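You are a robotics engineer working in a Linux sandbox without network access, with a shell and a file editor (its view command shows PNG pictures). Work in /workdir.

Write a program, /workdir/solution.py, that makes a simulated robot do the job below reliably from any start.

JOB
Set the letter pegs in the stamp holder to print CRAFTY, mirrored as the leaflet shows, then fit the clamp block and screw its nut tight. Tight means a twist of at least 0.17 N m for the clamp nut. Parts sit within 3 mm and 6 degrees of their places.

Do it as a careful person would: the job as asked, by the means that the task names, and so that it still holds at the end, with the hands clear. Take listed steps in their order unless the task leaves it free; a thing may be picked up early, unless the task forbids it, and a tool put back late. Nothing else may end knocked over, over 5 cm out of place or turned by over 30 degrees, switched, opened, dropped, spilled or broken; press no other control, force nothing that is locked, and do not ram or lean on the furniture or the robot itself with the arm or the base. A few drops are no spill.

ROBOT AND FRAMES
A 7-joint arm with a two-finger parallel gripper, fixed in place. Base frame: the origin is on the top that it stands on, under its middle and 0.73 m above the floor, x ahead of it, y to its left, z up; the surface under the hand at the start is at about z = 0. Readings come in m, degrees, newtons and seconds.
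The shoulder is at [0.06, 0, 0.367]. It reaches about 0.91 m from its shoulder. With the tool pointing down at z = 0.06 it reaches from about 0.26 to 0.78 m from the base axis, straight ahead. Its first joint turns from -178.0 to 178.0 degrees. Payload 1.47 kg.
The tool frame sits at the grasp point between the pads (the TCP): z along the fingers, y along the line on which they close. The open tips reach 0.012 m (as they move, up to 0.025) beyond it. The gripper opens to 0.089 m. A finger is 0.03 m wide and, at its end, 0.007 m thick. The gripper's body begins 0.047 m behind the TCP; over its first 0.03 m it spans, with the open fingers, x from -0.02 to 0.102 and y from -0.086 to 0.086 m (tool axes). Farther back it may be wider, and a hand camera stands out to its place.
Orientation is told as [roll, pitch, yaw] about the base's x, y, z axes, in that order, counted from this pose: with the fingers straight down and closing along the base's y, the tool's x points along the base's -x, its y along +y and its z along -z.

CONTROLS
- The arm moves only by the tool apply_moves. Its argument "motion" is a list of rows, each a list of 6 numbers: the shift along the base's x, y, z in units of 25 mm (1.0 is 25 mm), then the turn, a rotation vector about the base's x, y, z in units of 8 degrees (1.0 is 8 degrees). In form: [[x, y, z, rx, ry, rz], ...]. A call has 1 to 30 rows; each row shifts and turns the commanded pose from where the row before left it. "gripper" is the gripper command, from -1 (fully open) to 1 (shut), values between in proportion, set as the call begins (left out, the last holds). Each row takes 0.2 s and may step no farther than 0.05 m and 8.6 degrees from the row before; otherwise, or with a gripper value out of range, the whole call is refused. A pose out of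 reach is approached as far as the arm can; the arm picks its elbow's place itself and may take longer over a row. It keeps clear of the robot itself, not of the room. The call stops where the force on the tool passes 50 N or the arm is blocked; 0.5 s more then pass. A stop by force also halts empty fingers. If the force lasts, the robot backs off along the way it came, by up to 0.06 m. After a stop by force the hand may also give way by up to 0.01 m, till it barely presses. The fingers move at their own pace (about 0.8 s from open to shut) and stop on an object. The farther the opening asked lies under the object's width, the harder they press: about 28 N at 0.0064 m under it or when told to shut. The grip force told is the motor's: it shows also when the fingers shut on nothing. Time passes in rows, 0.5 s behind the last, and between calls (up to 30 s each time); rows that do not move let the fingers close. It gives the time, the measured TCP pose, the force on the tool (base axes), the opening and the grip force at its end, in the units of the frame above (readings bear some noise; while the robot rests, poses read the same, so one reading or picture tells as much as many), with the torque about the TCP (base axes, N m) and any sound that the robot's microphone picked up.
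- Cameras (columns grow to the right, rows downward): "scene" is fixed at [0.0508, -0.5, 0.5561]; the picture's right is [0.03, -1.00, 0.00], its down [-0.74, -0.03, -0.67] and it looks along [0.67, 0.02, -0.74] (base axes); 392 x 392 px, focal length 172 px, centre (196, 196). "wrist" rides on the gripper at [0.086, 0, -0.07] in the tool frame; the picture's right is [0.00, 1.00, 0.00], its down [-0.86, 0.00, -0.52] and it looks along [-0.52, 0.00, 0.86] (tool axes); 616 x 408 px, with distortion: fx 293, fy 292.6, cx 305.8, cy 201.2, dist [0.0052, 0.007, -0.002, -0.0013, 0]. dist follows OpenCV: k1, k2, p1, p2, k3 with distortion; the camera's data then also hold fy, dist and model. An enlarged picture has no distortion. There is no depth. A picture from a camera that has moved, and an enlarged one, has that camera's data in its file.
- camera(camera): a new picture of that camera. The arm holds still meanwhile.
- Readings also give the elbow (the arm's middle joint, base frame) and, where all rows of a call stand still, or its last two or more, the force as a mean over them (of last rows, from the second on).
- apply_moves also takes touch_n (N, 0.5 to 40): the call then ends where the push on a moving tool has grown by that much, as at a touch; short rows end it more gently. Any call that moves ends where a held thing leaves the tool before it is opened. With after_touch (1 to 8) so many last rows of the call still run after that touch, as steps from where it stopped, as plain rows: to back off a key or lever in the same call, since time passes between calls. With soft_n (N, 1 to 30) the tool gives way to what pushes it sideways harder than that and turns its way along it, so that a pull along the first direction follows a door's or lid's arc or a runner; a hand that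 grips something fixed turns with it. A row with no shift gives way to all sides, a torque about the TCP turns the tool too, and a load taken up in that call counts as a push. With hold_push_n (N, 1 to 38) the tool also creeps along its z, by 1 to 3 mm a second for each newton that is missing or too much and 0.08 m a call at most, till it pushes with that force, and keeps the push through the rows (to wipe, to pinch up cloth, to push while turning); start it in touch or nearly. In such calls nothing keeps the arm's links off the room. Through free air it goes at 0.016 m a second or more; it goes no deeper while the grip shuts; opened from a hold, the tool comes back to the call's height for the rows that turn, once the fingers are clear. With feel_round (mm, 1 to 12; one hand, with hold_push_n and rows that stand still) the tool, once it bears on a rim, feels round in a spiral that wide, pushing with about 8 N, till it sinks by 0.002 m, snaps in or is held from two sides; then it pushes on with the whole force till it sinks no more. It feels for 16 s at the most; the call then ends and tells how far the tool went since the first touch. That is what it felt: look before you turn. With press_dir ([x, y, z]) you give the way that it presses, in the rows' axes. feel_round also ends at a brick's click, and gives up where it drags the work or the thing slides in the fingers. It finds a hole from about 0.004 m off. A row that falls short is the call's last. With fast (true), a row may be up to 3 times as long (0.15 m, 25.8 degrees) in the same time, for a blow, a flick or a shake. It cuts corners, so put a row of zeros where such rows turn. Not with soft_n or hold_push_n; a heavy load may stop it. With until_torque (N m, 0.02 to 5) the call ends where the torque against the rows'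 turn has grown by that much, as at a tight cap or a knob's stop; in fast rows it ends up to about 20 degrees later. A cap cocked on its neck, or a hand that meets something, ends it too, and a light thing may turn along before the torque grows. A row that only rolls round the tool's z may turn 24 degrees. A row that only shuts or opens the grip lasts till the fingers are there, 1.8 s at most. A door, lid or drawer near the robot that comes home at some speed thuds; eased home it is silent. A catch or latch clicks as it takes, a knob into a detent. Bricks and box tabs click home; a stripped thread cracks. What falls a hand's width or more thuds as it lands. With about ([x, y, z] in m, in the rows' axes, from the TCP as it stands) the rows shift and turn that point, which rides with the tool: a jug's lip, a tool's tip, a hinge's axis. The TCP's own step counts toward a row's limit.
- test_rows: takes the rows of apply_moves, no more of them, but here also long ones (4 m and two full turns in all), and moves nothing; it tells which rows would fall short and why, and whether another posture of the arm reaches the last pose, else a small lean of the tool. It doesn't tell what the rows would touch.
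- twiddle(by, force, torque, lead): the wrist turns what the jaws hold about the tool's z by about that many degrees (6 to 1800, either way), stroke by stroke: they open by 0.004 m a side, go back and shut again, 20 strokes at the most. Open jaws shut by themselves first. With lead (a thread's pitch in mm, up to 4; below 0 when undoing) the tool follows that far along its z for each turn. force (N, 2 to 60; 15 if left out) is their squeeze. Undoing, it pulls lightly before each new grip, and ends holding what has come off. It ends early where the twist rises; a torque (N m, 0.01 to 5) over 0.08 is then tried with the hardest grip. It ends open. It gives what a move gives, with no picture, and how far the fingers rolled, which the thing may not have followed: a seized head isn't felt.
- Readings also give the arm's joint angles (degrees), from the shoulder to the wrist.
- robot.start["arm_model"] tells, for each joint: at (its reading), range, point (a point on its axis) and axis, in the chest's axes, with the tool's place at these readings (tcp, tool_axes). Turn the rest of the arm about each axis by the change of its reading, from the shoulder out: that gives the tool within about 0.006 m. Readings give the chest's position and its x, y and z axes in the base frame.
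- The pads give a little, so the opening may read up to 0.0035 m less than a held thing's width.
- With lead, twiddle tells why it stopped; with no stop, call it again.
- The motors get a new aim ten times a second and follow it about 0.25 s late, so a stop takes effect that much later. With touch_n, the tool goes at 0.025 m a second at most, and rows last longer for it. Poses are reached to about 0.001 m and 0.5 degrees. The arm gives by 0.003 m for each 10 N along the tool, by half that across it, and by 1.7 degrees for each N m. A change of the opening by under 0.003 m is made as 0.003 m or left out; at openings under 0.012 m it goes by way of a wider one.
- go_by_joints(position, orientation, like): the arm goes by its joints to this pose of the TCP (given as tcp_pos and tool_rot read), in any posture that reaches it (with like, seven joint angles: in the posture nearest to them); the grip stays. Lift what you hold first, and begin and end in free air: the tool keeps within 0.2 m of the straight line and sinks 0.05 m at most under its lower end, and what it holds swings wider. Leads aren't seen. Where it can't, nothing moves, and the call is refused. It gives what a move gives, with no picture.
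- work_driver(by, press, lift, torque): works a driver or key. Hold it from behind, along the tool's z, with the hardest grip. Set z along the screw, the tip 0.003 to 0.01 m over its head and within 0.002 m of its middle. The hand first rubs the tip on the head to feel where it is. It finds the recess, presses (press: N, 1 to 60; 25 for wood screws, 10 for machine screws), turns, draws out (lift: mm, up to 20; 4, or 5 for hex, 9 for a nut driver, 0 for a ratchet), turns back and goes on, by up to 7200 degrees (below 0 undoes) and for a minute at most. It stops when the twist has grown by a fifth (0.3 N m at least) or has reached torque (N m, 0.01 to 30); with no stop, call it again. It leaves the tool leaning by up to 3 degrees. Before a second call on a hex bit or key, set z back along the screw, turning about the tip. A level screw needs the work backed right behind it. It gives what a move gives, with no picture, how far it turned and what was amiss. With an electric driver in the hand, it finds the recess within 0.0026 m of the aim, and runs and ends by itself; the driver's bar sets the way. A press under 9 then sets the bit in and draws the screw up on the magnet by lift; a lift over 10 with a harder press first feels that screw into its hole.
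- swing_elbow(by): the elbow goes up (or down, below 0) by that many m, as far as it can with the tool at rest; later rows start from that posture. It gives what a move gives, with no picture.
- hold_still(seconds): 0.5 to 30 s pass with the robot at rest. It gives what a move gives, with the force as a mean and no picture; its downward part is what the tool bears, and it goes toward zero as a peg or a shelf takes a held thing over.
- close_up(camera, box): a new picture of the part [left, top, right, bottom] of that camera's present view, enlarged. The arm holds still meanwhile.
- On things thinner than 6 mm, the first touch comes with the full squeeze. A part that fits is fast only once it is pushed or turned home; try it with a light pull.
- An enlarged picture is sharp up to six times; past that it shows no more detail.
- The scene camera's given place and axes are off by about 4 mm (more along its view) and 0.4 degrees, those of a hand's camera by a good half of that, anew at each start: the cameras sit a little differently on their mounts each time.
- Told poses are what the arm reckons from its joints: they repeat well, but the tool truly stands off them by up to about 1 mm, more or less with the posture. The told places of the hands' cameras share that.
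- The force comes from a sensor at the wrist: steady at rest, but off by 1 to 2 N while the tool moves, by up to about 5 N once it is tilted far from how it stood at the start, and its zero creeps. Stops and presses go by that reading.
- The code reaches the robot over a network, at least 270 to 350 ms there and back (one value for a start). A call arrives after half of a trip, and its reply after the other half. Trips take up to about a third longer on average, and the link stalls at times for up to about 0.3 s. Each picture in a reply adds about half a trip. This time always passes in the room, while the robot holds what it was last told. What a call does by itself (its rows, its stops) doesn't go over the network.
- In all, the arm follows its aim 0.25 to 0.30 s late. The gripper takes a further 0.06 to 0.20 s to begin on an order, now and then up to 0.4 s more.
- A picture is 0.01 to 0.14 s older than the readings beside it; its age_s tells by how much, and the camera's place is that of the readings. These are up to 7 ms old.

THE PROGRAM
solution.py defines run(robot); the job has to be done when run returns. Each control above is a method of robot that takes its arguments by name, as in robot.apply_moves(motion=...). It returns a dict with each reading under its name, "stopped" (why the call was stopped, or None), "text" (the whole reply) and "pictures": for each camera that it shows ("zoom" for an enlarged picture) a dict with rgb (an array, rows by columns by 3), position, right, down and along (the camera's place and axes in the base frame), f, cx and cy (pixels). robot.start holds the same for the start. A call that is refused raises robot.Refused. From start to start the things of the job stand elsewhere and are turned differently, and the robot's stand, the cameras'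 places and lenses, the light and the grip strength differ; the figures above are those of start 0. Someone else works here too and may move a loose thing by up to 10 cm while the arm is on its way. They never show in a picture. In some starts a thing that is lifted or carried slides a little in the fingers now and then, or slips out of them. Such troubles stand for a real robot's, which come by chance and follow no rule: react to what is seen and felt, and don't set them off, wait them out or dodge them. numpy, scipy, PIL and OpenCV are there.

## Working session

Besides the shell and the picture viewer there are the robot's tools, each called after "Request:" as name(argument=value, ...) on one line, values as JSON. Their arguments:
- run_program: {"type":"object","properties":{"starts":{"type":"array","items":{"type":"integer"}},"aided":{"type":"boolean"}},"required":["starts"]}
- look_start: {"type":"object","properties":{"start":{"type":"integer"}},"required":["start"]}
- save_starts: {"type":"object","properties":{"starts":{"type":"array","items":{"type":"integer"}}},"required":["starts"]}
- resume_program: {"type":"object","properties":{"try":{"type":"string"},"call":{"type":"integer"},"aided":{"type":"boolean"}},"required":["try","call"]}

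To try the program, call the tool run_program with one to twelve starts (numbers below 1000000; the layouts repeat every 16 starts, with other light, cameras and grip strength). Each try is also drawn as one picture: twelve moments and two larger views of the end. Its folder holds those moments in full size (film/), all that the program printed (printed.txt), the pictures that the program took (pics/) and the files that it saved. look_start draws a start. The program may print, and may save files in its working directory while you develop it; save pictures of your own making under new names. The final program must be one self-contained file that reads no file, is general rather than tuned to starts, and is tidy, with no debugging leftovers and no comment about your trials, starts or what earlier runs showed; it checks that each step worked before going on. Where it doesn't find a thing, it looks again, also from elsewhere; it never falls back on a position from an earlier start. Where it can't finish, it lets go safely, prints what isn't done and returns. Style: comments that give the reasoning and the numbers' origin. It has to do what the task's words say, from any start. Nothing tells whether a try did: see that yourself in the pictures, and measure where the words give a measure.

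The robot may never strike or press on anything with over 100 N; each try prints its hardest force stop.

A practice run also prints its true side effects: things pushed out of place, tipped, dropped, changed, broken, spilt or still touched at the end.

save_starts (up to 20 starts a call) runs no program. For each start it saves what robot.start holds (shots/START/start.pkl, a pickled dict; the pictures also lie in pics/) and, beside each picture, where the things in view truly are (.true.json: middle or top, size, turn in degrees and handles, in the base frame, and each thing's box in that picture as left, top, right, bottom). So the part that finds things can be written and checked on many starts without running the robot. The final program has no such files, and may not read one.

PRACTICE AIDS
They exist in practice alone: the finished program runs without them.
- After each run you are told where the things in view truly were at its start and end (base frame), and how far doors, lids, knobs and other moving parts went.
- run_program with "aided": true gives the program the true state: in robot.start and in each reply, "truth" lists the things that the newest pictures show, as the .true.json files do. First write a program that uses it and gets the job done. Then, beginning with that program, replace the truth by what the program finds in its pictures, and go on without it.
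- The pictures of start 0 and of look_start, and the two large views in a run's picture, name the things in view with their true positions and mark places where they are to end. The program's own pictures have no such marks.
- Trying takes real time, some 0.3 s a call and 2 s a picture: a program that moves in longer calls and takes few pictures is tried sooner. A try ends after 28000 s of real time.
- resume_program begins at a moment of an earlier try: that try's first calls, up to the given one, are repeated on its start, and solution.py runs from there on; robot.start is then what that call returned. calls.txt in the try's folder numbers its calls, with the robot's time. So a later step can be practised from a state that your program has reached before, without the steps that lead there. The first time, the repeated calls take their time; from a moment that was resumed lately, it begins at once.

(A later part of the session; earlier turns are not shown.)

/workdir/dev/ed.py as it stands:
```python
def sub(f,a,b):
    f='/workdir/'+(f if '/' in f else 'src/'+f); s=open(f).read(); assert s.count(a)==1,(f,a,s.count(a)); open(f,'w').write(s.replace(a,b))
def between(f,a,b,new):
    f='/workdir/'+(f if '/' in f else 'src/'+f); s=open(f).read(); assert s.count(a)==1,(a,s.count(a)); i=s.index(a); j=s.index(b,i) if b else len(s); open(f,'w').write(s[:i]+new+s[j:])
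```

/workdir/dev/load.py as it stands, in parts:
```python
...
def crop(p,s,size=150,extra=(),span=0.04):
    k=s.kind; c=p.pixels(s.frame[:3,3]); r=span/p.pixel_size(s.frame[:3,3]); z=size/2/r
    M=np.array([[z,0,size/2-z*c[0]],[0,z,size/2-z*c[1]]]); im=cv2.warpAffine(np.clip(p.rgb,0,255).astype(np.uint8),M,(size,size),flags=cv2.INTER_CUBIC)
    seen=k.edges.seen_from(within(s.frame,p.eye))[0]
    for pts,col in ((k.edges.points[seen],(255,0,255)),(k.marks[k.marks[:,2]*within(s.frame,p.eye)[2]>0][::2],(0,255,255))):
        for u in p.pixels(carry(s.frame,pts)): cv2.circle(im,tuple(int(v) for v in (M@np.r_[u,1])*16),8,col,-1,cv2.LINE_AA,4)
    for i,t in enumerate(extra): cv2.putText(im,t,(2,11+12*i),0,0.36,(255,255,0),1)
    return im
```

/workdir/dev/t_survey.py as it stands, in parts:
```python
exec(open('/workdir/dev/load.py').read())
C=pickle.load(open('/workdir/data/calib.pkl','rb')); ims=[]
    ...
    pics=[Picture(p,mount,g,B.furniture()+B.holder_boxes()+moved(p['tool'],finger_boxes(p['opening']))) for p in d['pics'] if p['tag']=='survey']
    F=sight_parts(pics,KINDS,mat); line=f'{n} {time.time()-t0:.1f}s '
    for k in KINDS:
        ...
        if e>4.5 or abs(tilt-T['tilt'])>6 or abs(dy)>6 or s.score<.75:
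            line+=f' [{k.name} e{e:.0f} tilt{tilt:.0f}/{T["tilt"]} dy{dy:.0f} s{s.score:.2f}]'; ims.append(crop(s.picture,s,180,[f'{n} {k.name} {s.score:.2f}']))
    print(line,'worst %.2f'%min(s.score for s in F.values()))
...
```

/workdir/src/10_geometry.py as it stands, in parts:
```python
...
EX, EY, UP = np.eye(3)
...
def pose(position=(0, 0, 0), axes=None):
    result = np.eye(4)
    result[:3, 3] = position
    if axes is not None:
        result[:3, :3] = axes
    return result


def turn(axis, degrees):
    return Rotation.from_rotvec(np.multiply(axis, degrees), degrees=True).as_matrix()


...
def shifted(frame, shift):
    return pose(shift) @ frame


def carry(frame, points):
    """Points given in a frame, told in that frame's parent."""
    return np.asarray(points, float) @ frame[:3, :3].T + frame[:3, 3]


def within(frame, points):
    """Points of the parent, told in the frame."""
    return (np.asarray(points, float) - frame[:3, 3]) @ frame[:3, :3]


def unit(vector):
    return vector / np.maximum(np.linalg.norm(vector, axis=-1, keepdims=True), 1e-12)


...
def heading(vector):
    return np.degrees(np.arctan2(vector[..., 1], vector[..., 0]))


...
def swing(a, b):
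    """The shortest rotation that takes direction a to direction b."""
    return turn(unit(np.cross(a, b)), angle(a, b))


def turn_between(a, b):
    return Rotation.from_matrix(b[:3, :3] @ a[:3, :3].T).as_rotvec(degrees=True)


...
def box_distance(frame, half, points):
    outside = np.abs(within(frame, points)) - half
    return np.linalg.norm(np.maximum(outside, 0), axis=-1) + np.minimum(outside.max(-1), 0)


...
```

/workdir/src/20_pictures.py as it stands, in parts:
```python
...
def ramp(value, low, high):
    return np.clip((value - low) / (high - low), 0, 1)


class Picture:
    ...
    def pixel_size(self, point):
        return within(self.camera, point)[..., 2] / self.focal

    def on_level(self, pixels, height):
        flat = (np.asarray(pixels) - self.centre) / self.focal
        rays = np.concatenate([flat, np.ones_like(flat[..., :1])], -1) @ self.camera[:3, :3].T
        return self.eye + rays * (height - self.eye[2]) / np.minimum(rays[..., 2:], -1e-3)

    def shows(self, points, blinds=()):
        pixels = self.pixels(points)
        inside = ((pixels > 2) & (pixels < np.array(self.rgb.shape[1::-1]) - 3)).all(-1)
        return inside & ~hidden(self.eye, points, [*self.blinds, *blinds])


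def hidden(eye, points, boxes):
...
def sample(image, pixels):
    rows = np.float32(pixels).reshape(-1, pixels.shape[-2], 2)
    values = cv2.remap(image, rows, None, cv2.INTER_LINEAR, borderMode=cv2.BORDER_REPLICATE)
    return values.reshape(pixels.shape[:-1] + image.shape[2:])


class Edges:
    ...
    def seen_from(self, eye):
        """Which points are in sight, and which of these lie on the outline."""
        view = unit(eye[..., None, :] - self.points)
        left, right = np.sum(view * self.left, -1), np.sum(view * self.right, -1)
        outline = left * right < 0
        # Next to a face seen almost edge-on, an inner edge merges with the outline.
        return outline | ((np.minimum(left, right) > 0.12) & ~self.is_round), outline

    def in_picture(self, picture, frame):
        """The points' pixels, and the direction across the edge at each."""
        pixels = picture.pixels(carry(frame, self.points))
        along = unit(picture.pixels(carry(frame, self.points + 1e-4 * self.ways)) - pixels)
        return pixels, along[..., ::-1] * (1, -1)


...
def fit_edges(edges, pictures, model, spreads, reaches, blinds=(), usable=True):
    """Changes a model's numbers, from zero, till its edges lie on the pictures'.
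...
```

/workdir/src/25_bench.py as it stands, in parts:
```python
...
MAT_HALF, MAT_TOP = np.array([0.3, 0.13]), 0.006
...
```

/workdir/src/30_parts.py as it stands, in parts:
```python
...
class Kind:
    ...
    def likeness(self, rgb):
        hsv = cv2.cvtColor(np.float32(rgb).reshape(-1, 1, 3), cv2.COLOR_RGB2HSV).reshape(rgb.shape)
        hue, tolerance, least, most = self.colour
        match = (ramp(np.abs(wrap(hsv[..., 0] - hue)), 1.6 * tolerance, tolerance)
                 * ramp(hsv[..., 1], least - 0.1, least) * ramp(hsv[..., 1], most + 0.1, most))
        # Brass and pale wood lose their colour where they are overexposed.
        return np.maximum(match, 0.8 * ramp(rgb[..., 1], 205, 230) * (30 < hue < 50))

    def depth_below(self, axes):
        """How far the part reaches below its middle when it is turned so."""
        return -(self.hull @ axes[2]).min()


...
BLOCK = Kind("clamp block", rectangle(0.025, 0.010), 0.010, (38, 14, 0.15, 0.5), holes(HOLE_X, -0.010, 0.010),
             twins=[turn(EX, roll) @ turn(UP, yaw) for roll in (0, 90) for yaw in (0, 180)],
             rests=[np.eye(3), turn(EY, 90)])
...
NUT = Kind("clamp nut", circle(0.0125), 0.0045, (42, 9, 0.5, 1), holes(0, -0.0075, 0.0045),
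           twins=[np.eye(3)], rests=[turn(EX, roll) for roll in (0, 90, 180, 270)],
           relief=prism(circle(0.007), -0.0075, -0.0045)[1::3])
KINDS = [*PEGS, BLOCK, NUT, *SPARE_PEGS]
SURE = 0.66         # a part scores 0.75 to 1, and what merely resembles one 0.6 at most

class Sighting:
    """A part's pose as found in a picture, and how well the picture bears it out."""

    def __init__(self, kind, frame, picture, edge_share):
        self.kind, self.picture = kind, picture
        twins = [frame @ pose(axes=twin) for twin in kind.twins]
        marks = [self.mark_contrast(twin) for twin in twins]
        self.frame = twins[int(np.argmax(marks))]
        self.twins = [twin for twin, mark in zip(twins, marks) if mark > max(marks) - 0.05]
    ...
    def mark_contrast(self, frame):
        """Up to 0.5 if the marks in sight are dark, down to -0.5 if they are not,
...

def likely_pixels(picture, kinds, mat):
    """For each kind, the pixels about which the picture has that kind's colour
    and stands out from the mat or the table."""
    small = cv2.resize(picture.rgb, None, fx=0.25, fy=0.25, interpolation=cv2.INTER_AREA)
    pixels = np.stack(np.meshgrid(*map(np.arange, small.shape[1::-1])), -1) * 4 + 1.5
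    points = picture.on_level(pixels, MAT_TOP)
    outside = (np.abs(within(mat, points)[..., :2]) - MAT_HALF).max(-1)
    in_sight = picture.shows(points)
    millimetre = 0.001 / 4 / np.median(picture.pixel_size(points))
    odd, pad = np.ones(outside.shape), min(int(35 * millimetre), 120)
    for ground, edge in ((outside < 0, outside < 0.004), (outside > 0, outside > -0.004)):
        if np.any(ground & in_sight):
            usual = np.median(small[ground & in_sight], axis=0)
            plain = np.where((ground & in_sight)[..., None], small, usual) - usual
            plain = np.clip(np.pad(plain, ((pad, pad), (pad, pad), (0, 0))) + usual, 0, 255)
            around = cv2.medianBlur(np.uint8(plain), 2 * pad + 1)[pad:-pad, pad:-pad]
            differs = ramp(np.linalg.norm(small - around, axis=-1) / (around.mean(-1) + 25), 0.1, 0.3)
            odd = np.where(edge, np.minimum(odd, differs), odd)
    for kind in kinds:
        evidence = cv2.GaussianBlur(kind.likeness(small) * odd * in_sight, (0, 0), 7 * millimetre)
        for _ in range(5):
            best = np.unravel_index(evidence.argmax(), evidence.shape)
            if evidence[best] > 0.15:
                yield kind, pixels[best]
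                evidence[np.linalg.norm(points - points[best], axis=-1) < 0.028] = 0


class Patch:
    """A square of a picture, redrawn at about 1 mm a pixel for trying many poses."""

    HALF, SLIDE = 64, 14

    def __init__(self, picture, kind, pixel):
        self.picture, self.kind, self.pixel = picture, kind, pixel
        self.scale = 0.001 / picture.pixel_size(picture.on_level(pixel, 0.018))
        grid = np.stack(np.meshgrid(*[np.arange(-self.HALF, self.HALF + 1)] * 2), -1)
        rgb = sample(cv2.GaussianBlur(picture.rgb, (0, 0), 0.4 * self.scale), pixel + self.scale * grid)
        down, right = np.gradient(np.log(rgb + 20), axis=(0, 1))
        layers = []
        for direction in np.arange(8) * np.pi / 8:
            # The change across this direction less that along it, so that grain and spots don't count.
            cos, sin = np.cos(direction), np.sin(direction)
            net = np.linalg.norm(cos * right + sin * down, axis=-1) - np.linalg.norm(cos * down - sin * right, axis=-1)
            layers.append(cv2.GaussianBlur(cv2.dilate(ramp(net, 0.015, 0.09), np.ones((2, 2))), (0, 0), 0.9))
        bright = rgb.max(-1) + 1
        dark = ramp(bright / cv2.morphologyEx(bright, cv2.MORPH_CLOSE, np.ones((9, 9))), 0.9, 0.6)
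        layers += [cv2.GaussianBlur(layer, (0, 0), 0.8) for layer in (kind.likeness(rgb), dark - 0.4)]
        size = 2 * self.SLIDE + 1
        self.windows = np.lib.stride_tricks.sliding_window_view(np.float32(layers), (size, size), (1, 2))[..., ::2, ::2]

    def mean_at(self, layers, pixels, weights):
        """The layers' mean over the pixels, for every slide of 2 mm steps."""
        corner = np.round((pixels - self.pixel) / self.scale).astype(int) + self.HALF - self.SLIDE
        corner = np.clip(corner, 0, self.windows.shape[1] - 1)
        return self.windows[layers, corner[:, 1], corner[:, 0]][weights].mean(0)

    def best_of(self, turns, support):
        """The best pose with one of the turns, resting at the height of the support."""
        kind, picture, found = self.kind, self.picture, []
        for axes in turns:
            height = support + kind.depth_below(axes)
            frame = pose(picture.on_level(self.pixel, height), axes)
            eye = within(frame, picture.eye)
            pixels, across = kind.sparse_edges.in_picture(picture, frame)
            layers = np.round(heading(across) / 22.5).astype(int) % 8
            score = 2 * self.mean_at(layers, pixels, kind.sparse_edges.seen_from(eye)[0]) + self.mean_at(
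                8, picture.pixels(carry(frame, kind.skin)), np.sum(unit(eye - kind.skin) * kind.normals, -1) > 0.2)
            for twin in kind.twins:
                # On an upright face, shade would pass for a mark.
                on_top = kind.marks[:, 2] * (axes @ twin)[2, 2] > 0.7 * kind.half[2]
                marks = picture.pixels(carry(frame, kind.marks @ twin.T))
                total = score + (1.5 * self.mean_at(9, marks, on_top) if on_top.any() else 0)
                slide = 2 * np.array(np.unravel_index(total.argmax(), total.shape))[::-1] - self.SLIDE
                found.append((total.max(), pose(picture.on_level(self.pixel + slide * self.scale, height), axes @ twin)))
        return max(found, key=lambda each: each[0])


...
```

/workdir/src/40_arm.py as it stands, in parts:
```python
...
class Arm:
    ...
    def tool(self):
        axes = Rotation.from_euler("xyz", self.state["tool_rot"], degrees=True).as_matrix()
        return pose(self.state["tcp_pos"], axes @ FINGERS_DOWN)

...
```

```bash
cd /workdir; grep -A200 'fit_block' runs/015_start16/log.txt | grep -v '#[0-9]* *$' | head -72 | sed 's/np.float64//g' | cut -c1-215 | cut -c8-
```

```text
#38   fit_block clamp block
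#38    lower_onto_floor clamp block
#38     line_up clamp block
#40      look_at_hold
#41       ~ held 0.91 [ 96.  98.  59.  50. 100.] was [-4.8 -0.  28.2] true [-4.2 -0.2 28.3]
#41       = hold [-4.8  0.2 27.9] swivel 0.1 err [-0.4  0.6  0.4] dyaw -0.3 tilt 0/0
#43     . apply_moves {'touch_n': 9} z0.0660 w0.0201 F [-0.78, 2.04, 4.02] q7 16  
#44    let_go
#45     . apply_moves {'gripper': 0.234} z0.0660 w0.0343 F [-0.43, -0.07, 0.25] q7 16  
#46   is_seated clamp block
#47    ~ seated 0.94 [ 93.  98.  11.  50. 100.]
#47    = True [0.3 0.  0. ] err [0.1 0.7 0.3] dyaw -0.2 tilt 0/0
#47  install clamp nut
#47   pick clamp nut
#47    come_over clamp nut
#50     . apply_moves {'gripper': 0.122} z0.0978 w0.0396 F [-0.17, -0.09, 0.25] q7 0  
#51     note
#51      = clamp nut 0.98 at [ 187.4 -173.9    7.5] err [0.5 0.9 0. ] dyaw 37.4 tilt 0/0
#51     = direct hold [ 0.   0.  21.9] pitch 0
#53    . apply_moves {'touch_n': 6} z0.0298 w0.0396 F [-0.17, -0.13, 0.12] q7 -1  
#54    . apply_moves {'gripper': 1.0} z0.0299 w0.0248 F [-0.13, -0.07, 0.23] q7 -1  
#55   line_up clamp nut
#57    look_at_hold
#58     ~ held 0.80 [ 93.  88.   7.  11. 100.] was [-0.6  0.  22.4] true [ 0.5 -0.3 24. ]
#58     = hold [-0.6 -0.4 23.5] swivel 0.3 err [-0.4 -1.1 -1. ] dyaw 37.7 tilt 0/0
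#59   NUT over ([0.33, -0.513, 0.079], 132.0, 0)
#59   seated tool z 0.07929368389382868
#60   . apply_moves {'touch_n': 4} z0.0883 w0.0244 F [0.0, 0.0, -0.3] q7 -131 stopped in row 1: the force on the tool changed by as much as was aske {'stopped in row 1': "the force on the tool changed by as m
#60   NUT touch ([0.33, -0.513, 0.079], 132.0, 0)
#61   . apply_moves {'hold_push_n': 4} z0.0835 w0.0244 F [-1.13, 1.85, 3.9] q7 -89  
#61   NUT 0 ([0.33, -0.513, 0.079], 132.0, 0)
#62   . apply_moves {'hold_push_n': 4} z0.0833 w0.0244 F [0.41, -0.67, 3.3] q7 -48  
#62   NUT 1 ([0.33, -0.513, 0.079], 132.0, 0)
#63   . apply_moves {'hold_push_n': 4} z0.0829 w0.0244 F [1.32, 0.47, 3.61] q7 -7  
#63   NUT 2 ([0.33, -0.513, 0.079], 132.0, 0)
#64   . apply_moves {'hold_push_n': 4} z0.0828 w0.0244 F [2.87, -1.52, 3.67] q7 35  
#64   NUT 3 ([0.33, -0.513, 0.079], 132.0, 0)
#65   . apply_moves {'hold_push_n': 4} z0.0832 w0.0244 F [2.08, -1.22, 4.45] q7 77  
#65   NUT 4 ([0.33, -0.513, 0.079], 132.0, 0)
#66   . apply_moves {'hold_push_n': 4} z0.0830 w0.0244 F [2.21, -5.35, 3.29] q7 120  
#66   NUT 5 ([0.33, -0.513, 0.079], 132.0, 0)
#67   . twiddle {'by': 360, 'lead': 1.75, 'torque': 0.25} z0.0823 w0.0376 F [0.08, 0.1, 0.12] q7 120  {'fingers rolled': 360.0, 'strokes': 3}
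#67   12]|ft_torque: [0.0, -0.03, -0.01]|gripper_width: 0.0376|finger_force: 0.0|joint angles: [-29.2, 51.2, -39.6, 97.3, 42.8, 48.1, 119.8]|elbow: [0.265, -0.153, 0.5191]|chest position: [0.0, 0.0001, 0.3671
#68   NUT tw ([0.33, -0.513, 0.079], 132.0, 0)
#68   [0.329, -0.5158, 0.0823] [0.7, 0.1, -28.4]
#69   . twiddle {'by': 360, 'lead': 1.75, 'torque': 0.25} z0.0808 w0.0376 F [-0.2, 0.28, 0.44] q7 120  {'fingers rolled': 360.0, 'strokes': 3}
#70   NUT tw ([0.33, -0.513, 0.079], 132.0, 0)
#70   [0.3304, -0.5159, 0.0808] [0.5, -0.1, -28.4]
#71   . twiddle {'by': 360, 'lead': 1.75, 'torque': 0.25} z0.0798 w0.0376 F [-0.17, 0.01, 0.5] q7 119  {'fingers rolled': 360.0, 'strokes': 3}
#72   NUT tw ([0.33, -0.513, 0.079], 132.0, 0)
#72   [0.3296, -0.514, 0.0798] [0.3, -0.5, -28.4]
#73   . twiddle {'by': 360, 'lead': 1.75, 'torque': 0.25} z0.0789 w0.0376 F [-0.23, -0.14, 0.18] q7 119  {'fingers rolled': 360.0, 'strokes': 3}
#74   NUT tw ([0.33, -0.513, 0.079], 132.0, 0)
#74   [0.3302, -0.5139, 0.0789] [0.0, -0.6, -27.9]
#75   . twiddle {'by': 360, 'lead': 1.75, 'torque': 0.25} z0.0780 w0.0376 F [-0.51, 0.02, 0.0] q7 119  {'fingers rolled': 360.0, 'strokes': 3}
#76   NUT tw ([0.33, -0.513, 0.079], 132.0, 0)
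#76   [0.3302, -0.5137, 0.078] [-0.4, -0.9, -28.3]
#77   . twiddle {'by': 360, 'lead': 1.75, 'torque': 0.25} z0.0780 w0.0376 F [-0.05, 0.07, 0.42] q7 -6 the twist at the wrist rose to the torque asked for {'fingers rolled': 92.0, 'strokes': 3}
#78   NUT tw ([0.33, -0.513, 0.079], 132.0, 0)
#78   [0.3292, -0.5135, 0.078] [-0.6, 0.8, 111.9]
#79   . twiddle {'by': 360, 'lead': 1.75, 'torque': 0.25} z0.0778 w0.0363 F [-0.38, -0.06, 0.18] q7 -3 the twist at the wrist rose to the torque asked for {'fingers rolled': 1.0, 'strokes': 2}
#80   NUT tw ([0.33, -0.513, 0.079], 132.0, 0)
#80   [0.3295, -0.5138, 0.0777] [-0.4, 0.9, 109.1]
#81   . twiddle {'by': 360, 'lead': 1.75, 'torque': 0.25} z0.0778 w0.0376 F [-0.15, -0.06, 0.34] q7 -30 the twist at the wrist rose to the torque asked for {'fingers rolled': 27.0, 'strokes': 2}
#82   NUT tw ([0.33, -0.513, 0.079], 132.0, 0)
#82   [0.3296, -0.5133, 0.0777] [0.3, 0.8, 140.5]
#82  Traceback (most recent call last):
"solution.py", line 1631, in run
: _run(_Robot(robot))
  ~~~~^^^^^^^^^^^^^^^
"solution.py", line 1653, in _run
itter(robot); f.search=None; f.survey(); f.install(BLOCK); f.install(NUT)
```

```bash
cd /workdir
python - <<'EOF'
exec(open('dev/ed.py').read())
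between('30_parts.py','class Sighting:','def likely_pixels','''def mark_contrast(picture, kind, frame):
    """Up to 0.5 if the marks in sight are dark, down to -0.5 if they are not,
    and 0 if they face away."""
    eye, total = within(frame, picture.eye), 0.0
    for side in (-1, 1):
        marks = carry(frame, kind.marks[kind.marks[:, 2] * side > 0])
        face = carry(frame, kind.skin[kind.normals[:, 2] * side > 0.5])
        if len(marks):
            bright = np.percentile(sample(picture.rgb, picture.pixels(face)).max(-1), 60) + 1
            dark = ramp(sample(picture.rgb, picture.pixels(marks)).max(-1) / bright, 0.85, 0.65)
            facing = ramp(side * unit(eye - side * kind.half[2] * UP)[2], 0.3, 0.42)
            total += facing * np.mean((dark - 0.5) * picture.shows(marks))
    return total


def colour_match(picture, kind, frame):
    """How far the part's colour fills its outline and goes on past it, and the
    share of the part that is in sight."""
    eye, points = within(frame, picture.eye), carry(frame, kind.skin)
    facing = np.maximum(np.sum(unit(eye - kind.skin) * kind.normals, -1), 0)
    weight = facing * picture.shows(points)
    inside = weight @ kind.likeness(sample(picture.rgb, picture.pixels(points))) / (weight.sum() + 1e-6)
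    rim = kind.edges.points[kind.edges.seen_from(eye)[1]]
    outside = kind.likeness(sample(picture.rgb, picture.pixels(carry(frame, rim + 0.004 * unit(rim))))).mean()
    return inside, outside, weight.sum() / facing.sum()


class Sighting:
    """A part's pose as found in pictures, and how well they bear it out."""

    def __init__(self, kind, frame, pictures, edge_share):
        self.kind, self.pictures = kind, pictures
        twins = [frame @ pose(axes=twin) for twin in kind.twins]
        marks = [sum(mark_contrast(picture, kind, twin) for picture in pictures) for twin in twins]
        self.frame = twins[int(np.argmax(marks))]
        self.twins = [twin for twin, mark in zip(twins, marks) if mark > max(marks) - 0.05]
        colours = np.array([colour_match(picture, kind, frame) for picture in pictures])
        inside, outside, self.in_sight = np.average(colours, 0, colours[:, 2] + 1e-6)
        self.terms = np.array([edge_share, inside, outside, max(marks), self.in_sight])
        self.score = (0.55 * edge_share + 0.3 * inside - 0.1 * outside
                      + 0.3 * np.clip(max(marks), -0.5, 0.5)) * ramp(self.in_sight, 0.1, 0.3)

    def frame_like(self, former):
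        """Of the poses that look alike in the pictures, the one nearest to the former."""
        frames = self.twins
        if self.kind is BLOCK:
            frames = [frame @ pose(axes=turn(EX, 180 * (frame[2, 2] < -0.3))) for frame in frames]
            frames += [frame @ pose(axes=turn(EX, 180)) for frame in frames if frame[2, 2] < 0.3]
        if former is None:
            return frames[0]
        if self.kind.is_round:
            return pose(self.frame[:3, 3], swing(former[:3, 2], self.frame[:3, 2]) @ former[:3, :3])
        return min(frames, key=lambda frame: np.linalg.norm(turn_between(former, frame)))


def best(sightings):
    return max(sightings, key=lambda each: each.score)


''')
between('30_parts.py','class Patch:',None,'''class Patch:
    """A square of a picture, redrawn at about 1 mm a pixel for trying many poses."""

    HALF, SLIDE = 72, 22

    def __init__(self, picture, kind, point):
        self.picture, self.kind, self.pixel = picture, kind, picture.pixels(point)
        self.scale = 0.001 / picture.pixel_size(point)
        grid = np.stack(np.meshgrid(*[np.arange(-self.HALF, self.HALF + 1)] * 2), -1)
        rgb = sample(cv2.GaussianBlur(picture.rgb, (0, 0), 0.4 * self.scale), self.pixel + self.scale * grid)
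        down, right = np.gradient(np.log(rgb + 20), axis=(0, 1))
        layers = []
        for direction in np.arange(8) * np.pi / 8:
            # The change across this direction less that along it, so that grain and spots don't count.
            cos, sin = np.cos(direction), np.sin(direction)
            net = np.linalg.norm(cos * right + sin * down, axis=-1) - np.linalg.norm(cos * down - sin * right, axis=-1)
            layers.append(cv2.GaussianBlur(cv2.dilate(ramp(net, 0.015, 0.09), np.ones((2, 2))), (0, 0), 0.9))
        bright = rgb.max(-1) + 1
        dark = ramp(bright / cv2.morphologyEx(bright, cv2.MORPH_CLOSE, np.ones((9, 9))), 0.9, 0.6)
        layers += [cv2.GaussianBlur(layer, (0, 0), 0.8) for layer in (kind.likeness(rgb), dark - 0.4)]
        size = 2 * self.SLIDE + 1
        self.windows = np.lib.stride_tricks.sliding_window_view(np.float32(layers), (size, size), (1, 2))[..., ::2, ::2]

    def slides(self, points):
        """Where in the maps of scores the points lie."""
        steps = np.round(((self.picture.pixels(points) - self.pixel) / self.scale + self.SLIDE) / 2).astype(int)
        return np.ravel_multi_index(steps.T[::-1], self.windows.shape[3:], mode="clip")

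    def mean_at(self, layers, pixels, chosen):
        corner = np.round((pixels[chosen] - self.pixel) / self.scale).astype(int) + self.HALF - self.SLIDE
        corner = np.clip(corner, 0, self.windows.shape[1] - 1)
        return self.windows[np.broadcast_to(layers, chosen.shape)[chosen], corner[:, 1], corner[:, 0]].mean(0)

    def scores(self, frame):
        """How well the part's edges, colour and marks fit, for every slide in steps of 2 mm."""
        kind, picture = self.kind, self.picture
        eye = within(frame, picture.eye)
        pixels, across = kind.sparse_edges.in_picture(picture, frame)
        edges = self.mean_at(np.round(heading(across) / 22.5).astype(int) % 8, pixels, kind.sparse_edges.seen_from(eye)[0])
        facing = np.sum(unit(eye - kind.skin) * kind.normals, -1) > 0.2
        colour = self.mean_at(8, picture.pixels(carry(frame, kind.skin)), facing)
        marks = []
        for twin in kind.twins:
            # On an upright face, shade would pass for a mark.
            on_top = kind.marks[:, 2] * (frame[2, :3] @ twin[:, 2]) > 0.7 * kind.half[2]
            pixels = picture.pixels(carry(frame, kind.marks @ twin.T))
            marks.append(self.mean_at(9, pixels, on_top) if on_top.any() else 0 * colour)
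        return (2 * edges + colour + 1.5 * np.max(marks, 0)).ravel()


def likely_poses(patches, point, turns, rises=(0,)):
    """Each turn with the place within 14 mm of the point that suits the patches
    best, and its score; the best first."""
    steps = np.arange(-0.014, 0.015, 0.002)
    places = point + np.stack(np.meshgrid(steps, steps, rises), -1).reshape(-1, 3)
    slides, found = [patch.slides(places) for patch in patches], []
    for axes in turns:
        total = sum(patch.scores(pose(point, axes))[slide] for patch, slide in zip(patches, slides))
        found.append((total.max(), pose(places[total.argmax()], axes)))
    return sorted(found, key=lambda each: -each[0])


def fit_part(pictures, kind, place, spreads, reach=0.003):
    """Fits a part's edges to pictures; place(numbers) gives the part's pose."""
    frame = place(np.zeros(len(spreads)))
    shows_relief = abs(frame[2, 2]) > 0.4 and all(
        unit(within(frame, picture.eye))[2] * kind.relief_side > 0.3 for picture in pictures)
    numbers, share = fit_edges(kind.all_edges if shows_relief else kind.edges, pictures,
                               lambda numbers: (place(numbers), np.eye(4)), spreads, np.geomspace(reach, 0.0008, 5))
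    return Sighting(kind, place(numbers), pictures, share)


def sight_near(picture, kind, frame):
    """Fits a part of which the height and the tilt are known."""
    def place(numbers):
        return pose(frame[:3, 3] + (*numbers[:2], 0), turn(UP, numbers[2]) @ frame[:3, :3])

    return fit_part([picture], kind, place, (0.005, 0.005, 10))


def sight_held(picture, kind, tool, hold, pivot):
    """Between flat pads a part can only slide along them and swivel about the
    line of the jaws. One picture tells distance poorly, so the part is taken to
    slide the way that its weight pulls. Far-off poses are tried if the expected
    one doesn't fit."""
    down = unit(-tool[2, :3] * (1, 0, 1))

    def fit(slide, swivel, spread):
        def place(numbers):
            return (tool @ pose(pivot + (slide + numbers[0]) * down + numbers[1] * EY, turn(EY, swivel + numbers[2]))
                    @ pose(-pivot) @ hold)

        return fit_part([picture], kind, place, (spread, 0.0005, 1000 * spread))

    expected = fit(0, 0, 0.002)
    if expected.score > 0.8:
        return expected
    other = best([fit(slide, swivel, 0.005) for slide in (0, 0.004, 0.008, 0.012) for swivel in (-30, -12, 0, 12, 30)])
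    return other if other.score > expected.score + 0.03 else expected


def sight_seated(picture, kind, seat):
    """Fits a part that should be in its seat; one that sits too high seems shifted."""
    def place(numbers):
        return seat @ pose((*numbers[:2], 0), turn(EY, numbers[2]))

    return fit_part([picture], kind, place, (0.003, 0.001, 2), reach=0.004)


def beyond_mat(mat, points):
    """How far points lie outside the mat."""
    return (np.abs(within(mat, points)[..., :2]) - MAT_HALF).max(-1)


def sight_flat(picture, kind, pixel, mat):
    """The best pose for a part that rests flat on the mat or the table about this pixel."""
    point = picture.on_level(pixel, 0.018)
    patch, beyond, tries = Patch(picture, kind, point), beyond_mat(mat, point), []
    for rest, (support, side) in itertools.product(kind.rests, ((MAT_TOP, -1), (0, 1))):
        if beyond * side > -0.015:
            yaws = [0] if kind.is_round and abs(rest[2, 2]) > 0.5 else range(0, 180, 10)
            middle = picture.on_level(pixel, support + kind.depth_below(rest))
            tries.append((*likely_poses([patch], middle, [turn(UP, yaw) @ rest for yaw in yaws])[0], side))
    top, sightings = max(each[0] for each in tries), []
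    for score, frame, side in tries:
        if score > 0.75 * top:
            sighting = sight_near(picture, kind, sight_twin(picture, kind, frame))
            sighting.score *= ramp(sighting.in_sight, 0.2, 0.9)
            sighting.score -= 0.1 * (beyond_mat(mat, sighting.frame[:3, 3]) * side < 0)
            sightings.append(sighting)
    return best(sightings)


def sight_twin(picture, kind, frame):
    return Sighting(kind, frame, [picture], 0).frame


# Turns spread so closely that, with a part's twins, one is within about 10 degrees of any.
ANY_TURNS = Rotation.random(700, random_state=0).as_matrix()
NUDGES = Rotation.from_rotvec(np.random.default_rng(0).normal(0, 6, (40, 3)), degrees=True).as_matrix()


def sight_askew(pictures, kind, point, solids=()):
    """The best pose about a point for a part that may lean or lie on anything.
    It takes two pictures or more to tell its height. A pose that sinks into one
    of the solids gets a handicap."""
    patches = [Patch(picture, kind, point) for picture in pictures]
    rises = np.arange(-0.021, 0.022, 0.003) if len(pictures) > 1 else [0]
    sightings = []
    for _, frame in likely_poses(patches, point, ANY_TURNS, rises)[:5]:
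        frame = likely_poses(patches, point, NUDGES @ frame[:3, :3], rises)[0][1]
        for reach in (0.003, 0.0015):
            def place(numbers):
                return pose(frame[:3, 3] + numbers[:3], turn(numbers[3:], 1) @ frame[:3, :3])

            sighting = fit_part(pictures, kind, place, (0.003, 0.003, 0.003, 6, 6, 6), reach)
            frame = sighting.frame
        sunk = -min([box_distance(*box, carry(frame, kind.hull)).min() for box in solids], default=0)
        sighting.score -= 0.25 * ramp(sunk, 0.0015, 0.005)
        sightings.append(sighting)
    return best(sightings)


def sight_parts(pictures, kinds, mat, known):
    """The best sighting of each kind that the pictures bear out: where it was
    known to be, or flat somewhere else. A patch of a picture counts for one part
    only, the one that fits it best."""
    sightings = [sight_flat(picture, kind, pixel, mat)
                 for picture in pictures for kind, pixel in likely_pixels(picture, kinds, mat)]
    for picture, kind in itertools.product(pictures, kinds):
        if kind in known and colour_match(picture, kind, known[kind])[2] > 0.3:
            sightings.append(sight_near(picture, kind, known[kind]))
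            sightings[-1].score += 0.1 * (sightings[-1].in_sight - 0.8)
    found = {}
    for each in sorted(sightings, key=lambda each: -each.score):
        picture = each.pictures[0]
        ground = picture.on_level(picture.pixels(each.frame[:3, 3]), 0)
        taken = [(other.frame, other.kind.half) for other in found.values()]
        if each.score > SURE and each.kind not in found and not hidden(picture.eye, ground, taken):
            found[each.kind] = each
    return found
''')
sub('30_parts.py','''    outside = (np.abs(within(mat, points)[..., :2]) - MAT_HALF).max(-1)
''','''    outside = beyond_mat(mat, points)
''')
sub('dev/load.py','c=p.pixels(s.frame','p=p or s.pictures[0]; c=p.pixels(s.frame')
sub('dev/t_survey.py','sight_parts(pics,KINDS,mat)','sight_parts(pics,KINDS,mat,{})')
sub('dev/t_survey.py','crop(s.picture,','crop(None,')
EOF
timeout 570 python dev/t_survey.py
```

```text
0 5.7s  worst 0.81
1 6.2s  [peg Y e2 tilt90/90 dy0 s0.75] worst 0.75
2 8.3s  worst 0.81
3 6.3s  worst 0.77
4 6.7s  worst 0.76
5 7.3s  worst 0.84
6 7.1s  worst 0.81
7 7.3s  [clamp block e5 tilt0/8 dy1 s0.71] MISSING clamp nut worst 0.71
8 8.2s  [peg A e8 tilt0/0 dy-1 s0.97] worst 0.76
9 7.1s  worst 0.83
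10 8.5s  worst 0.80
11 8.2s  [clamp nut e1 tilt0/12 dy0 s0.84] worst 0.79
12 9.2s  worst 0.77
13 6.6s  worst 0.82
14 7.1s  worst 0.79
15 7.4s  worst 0.80
```

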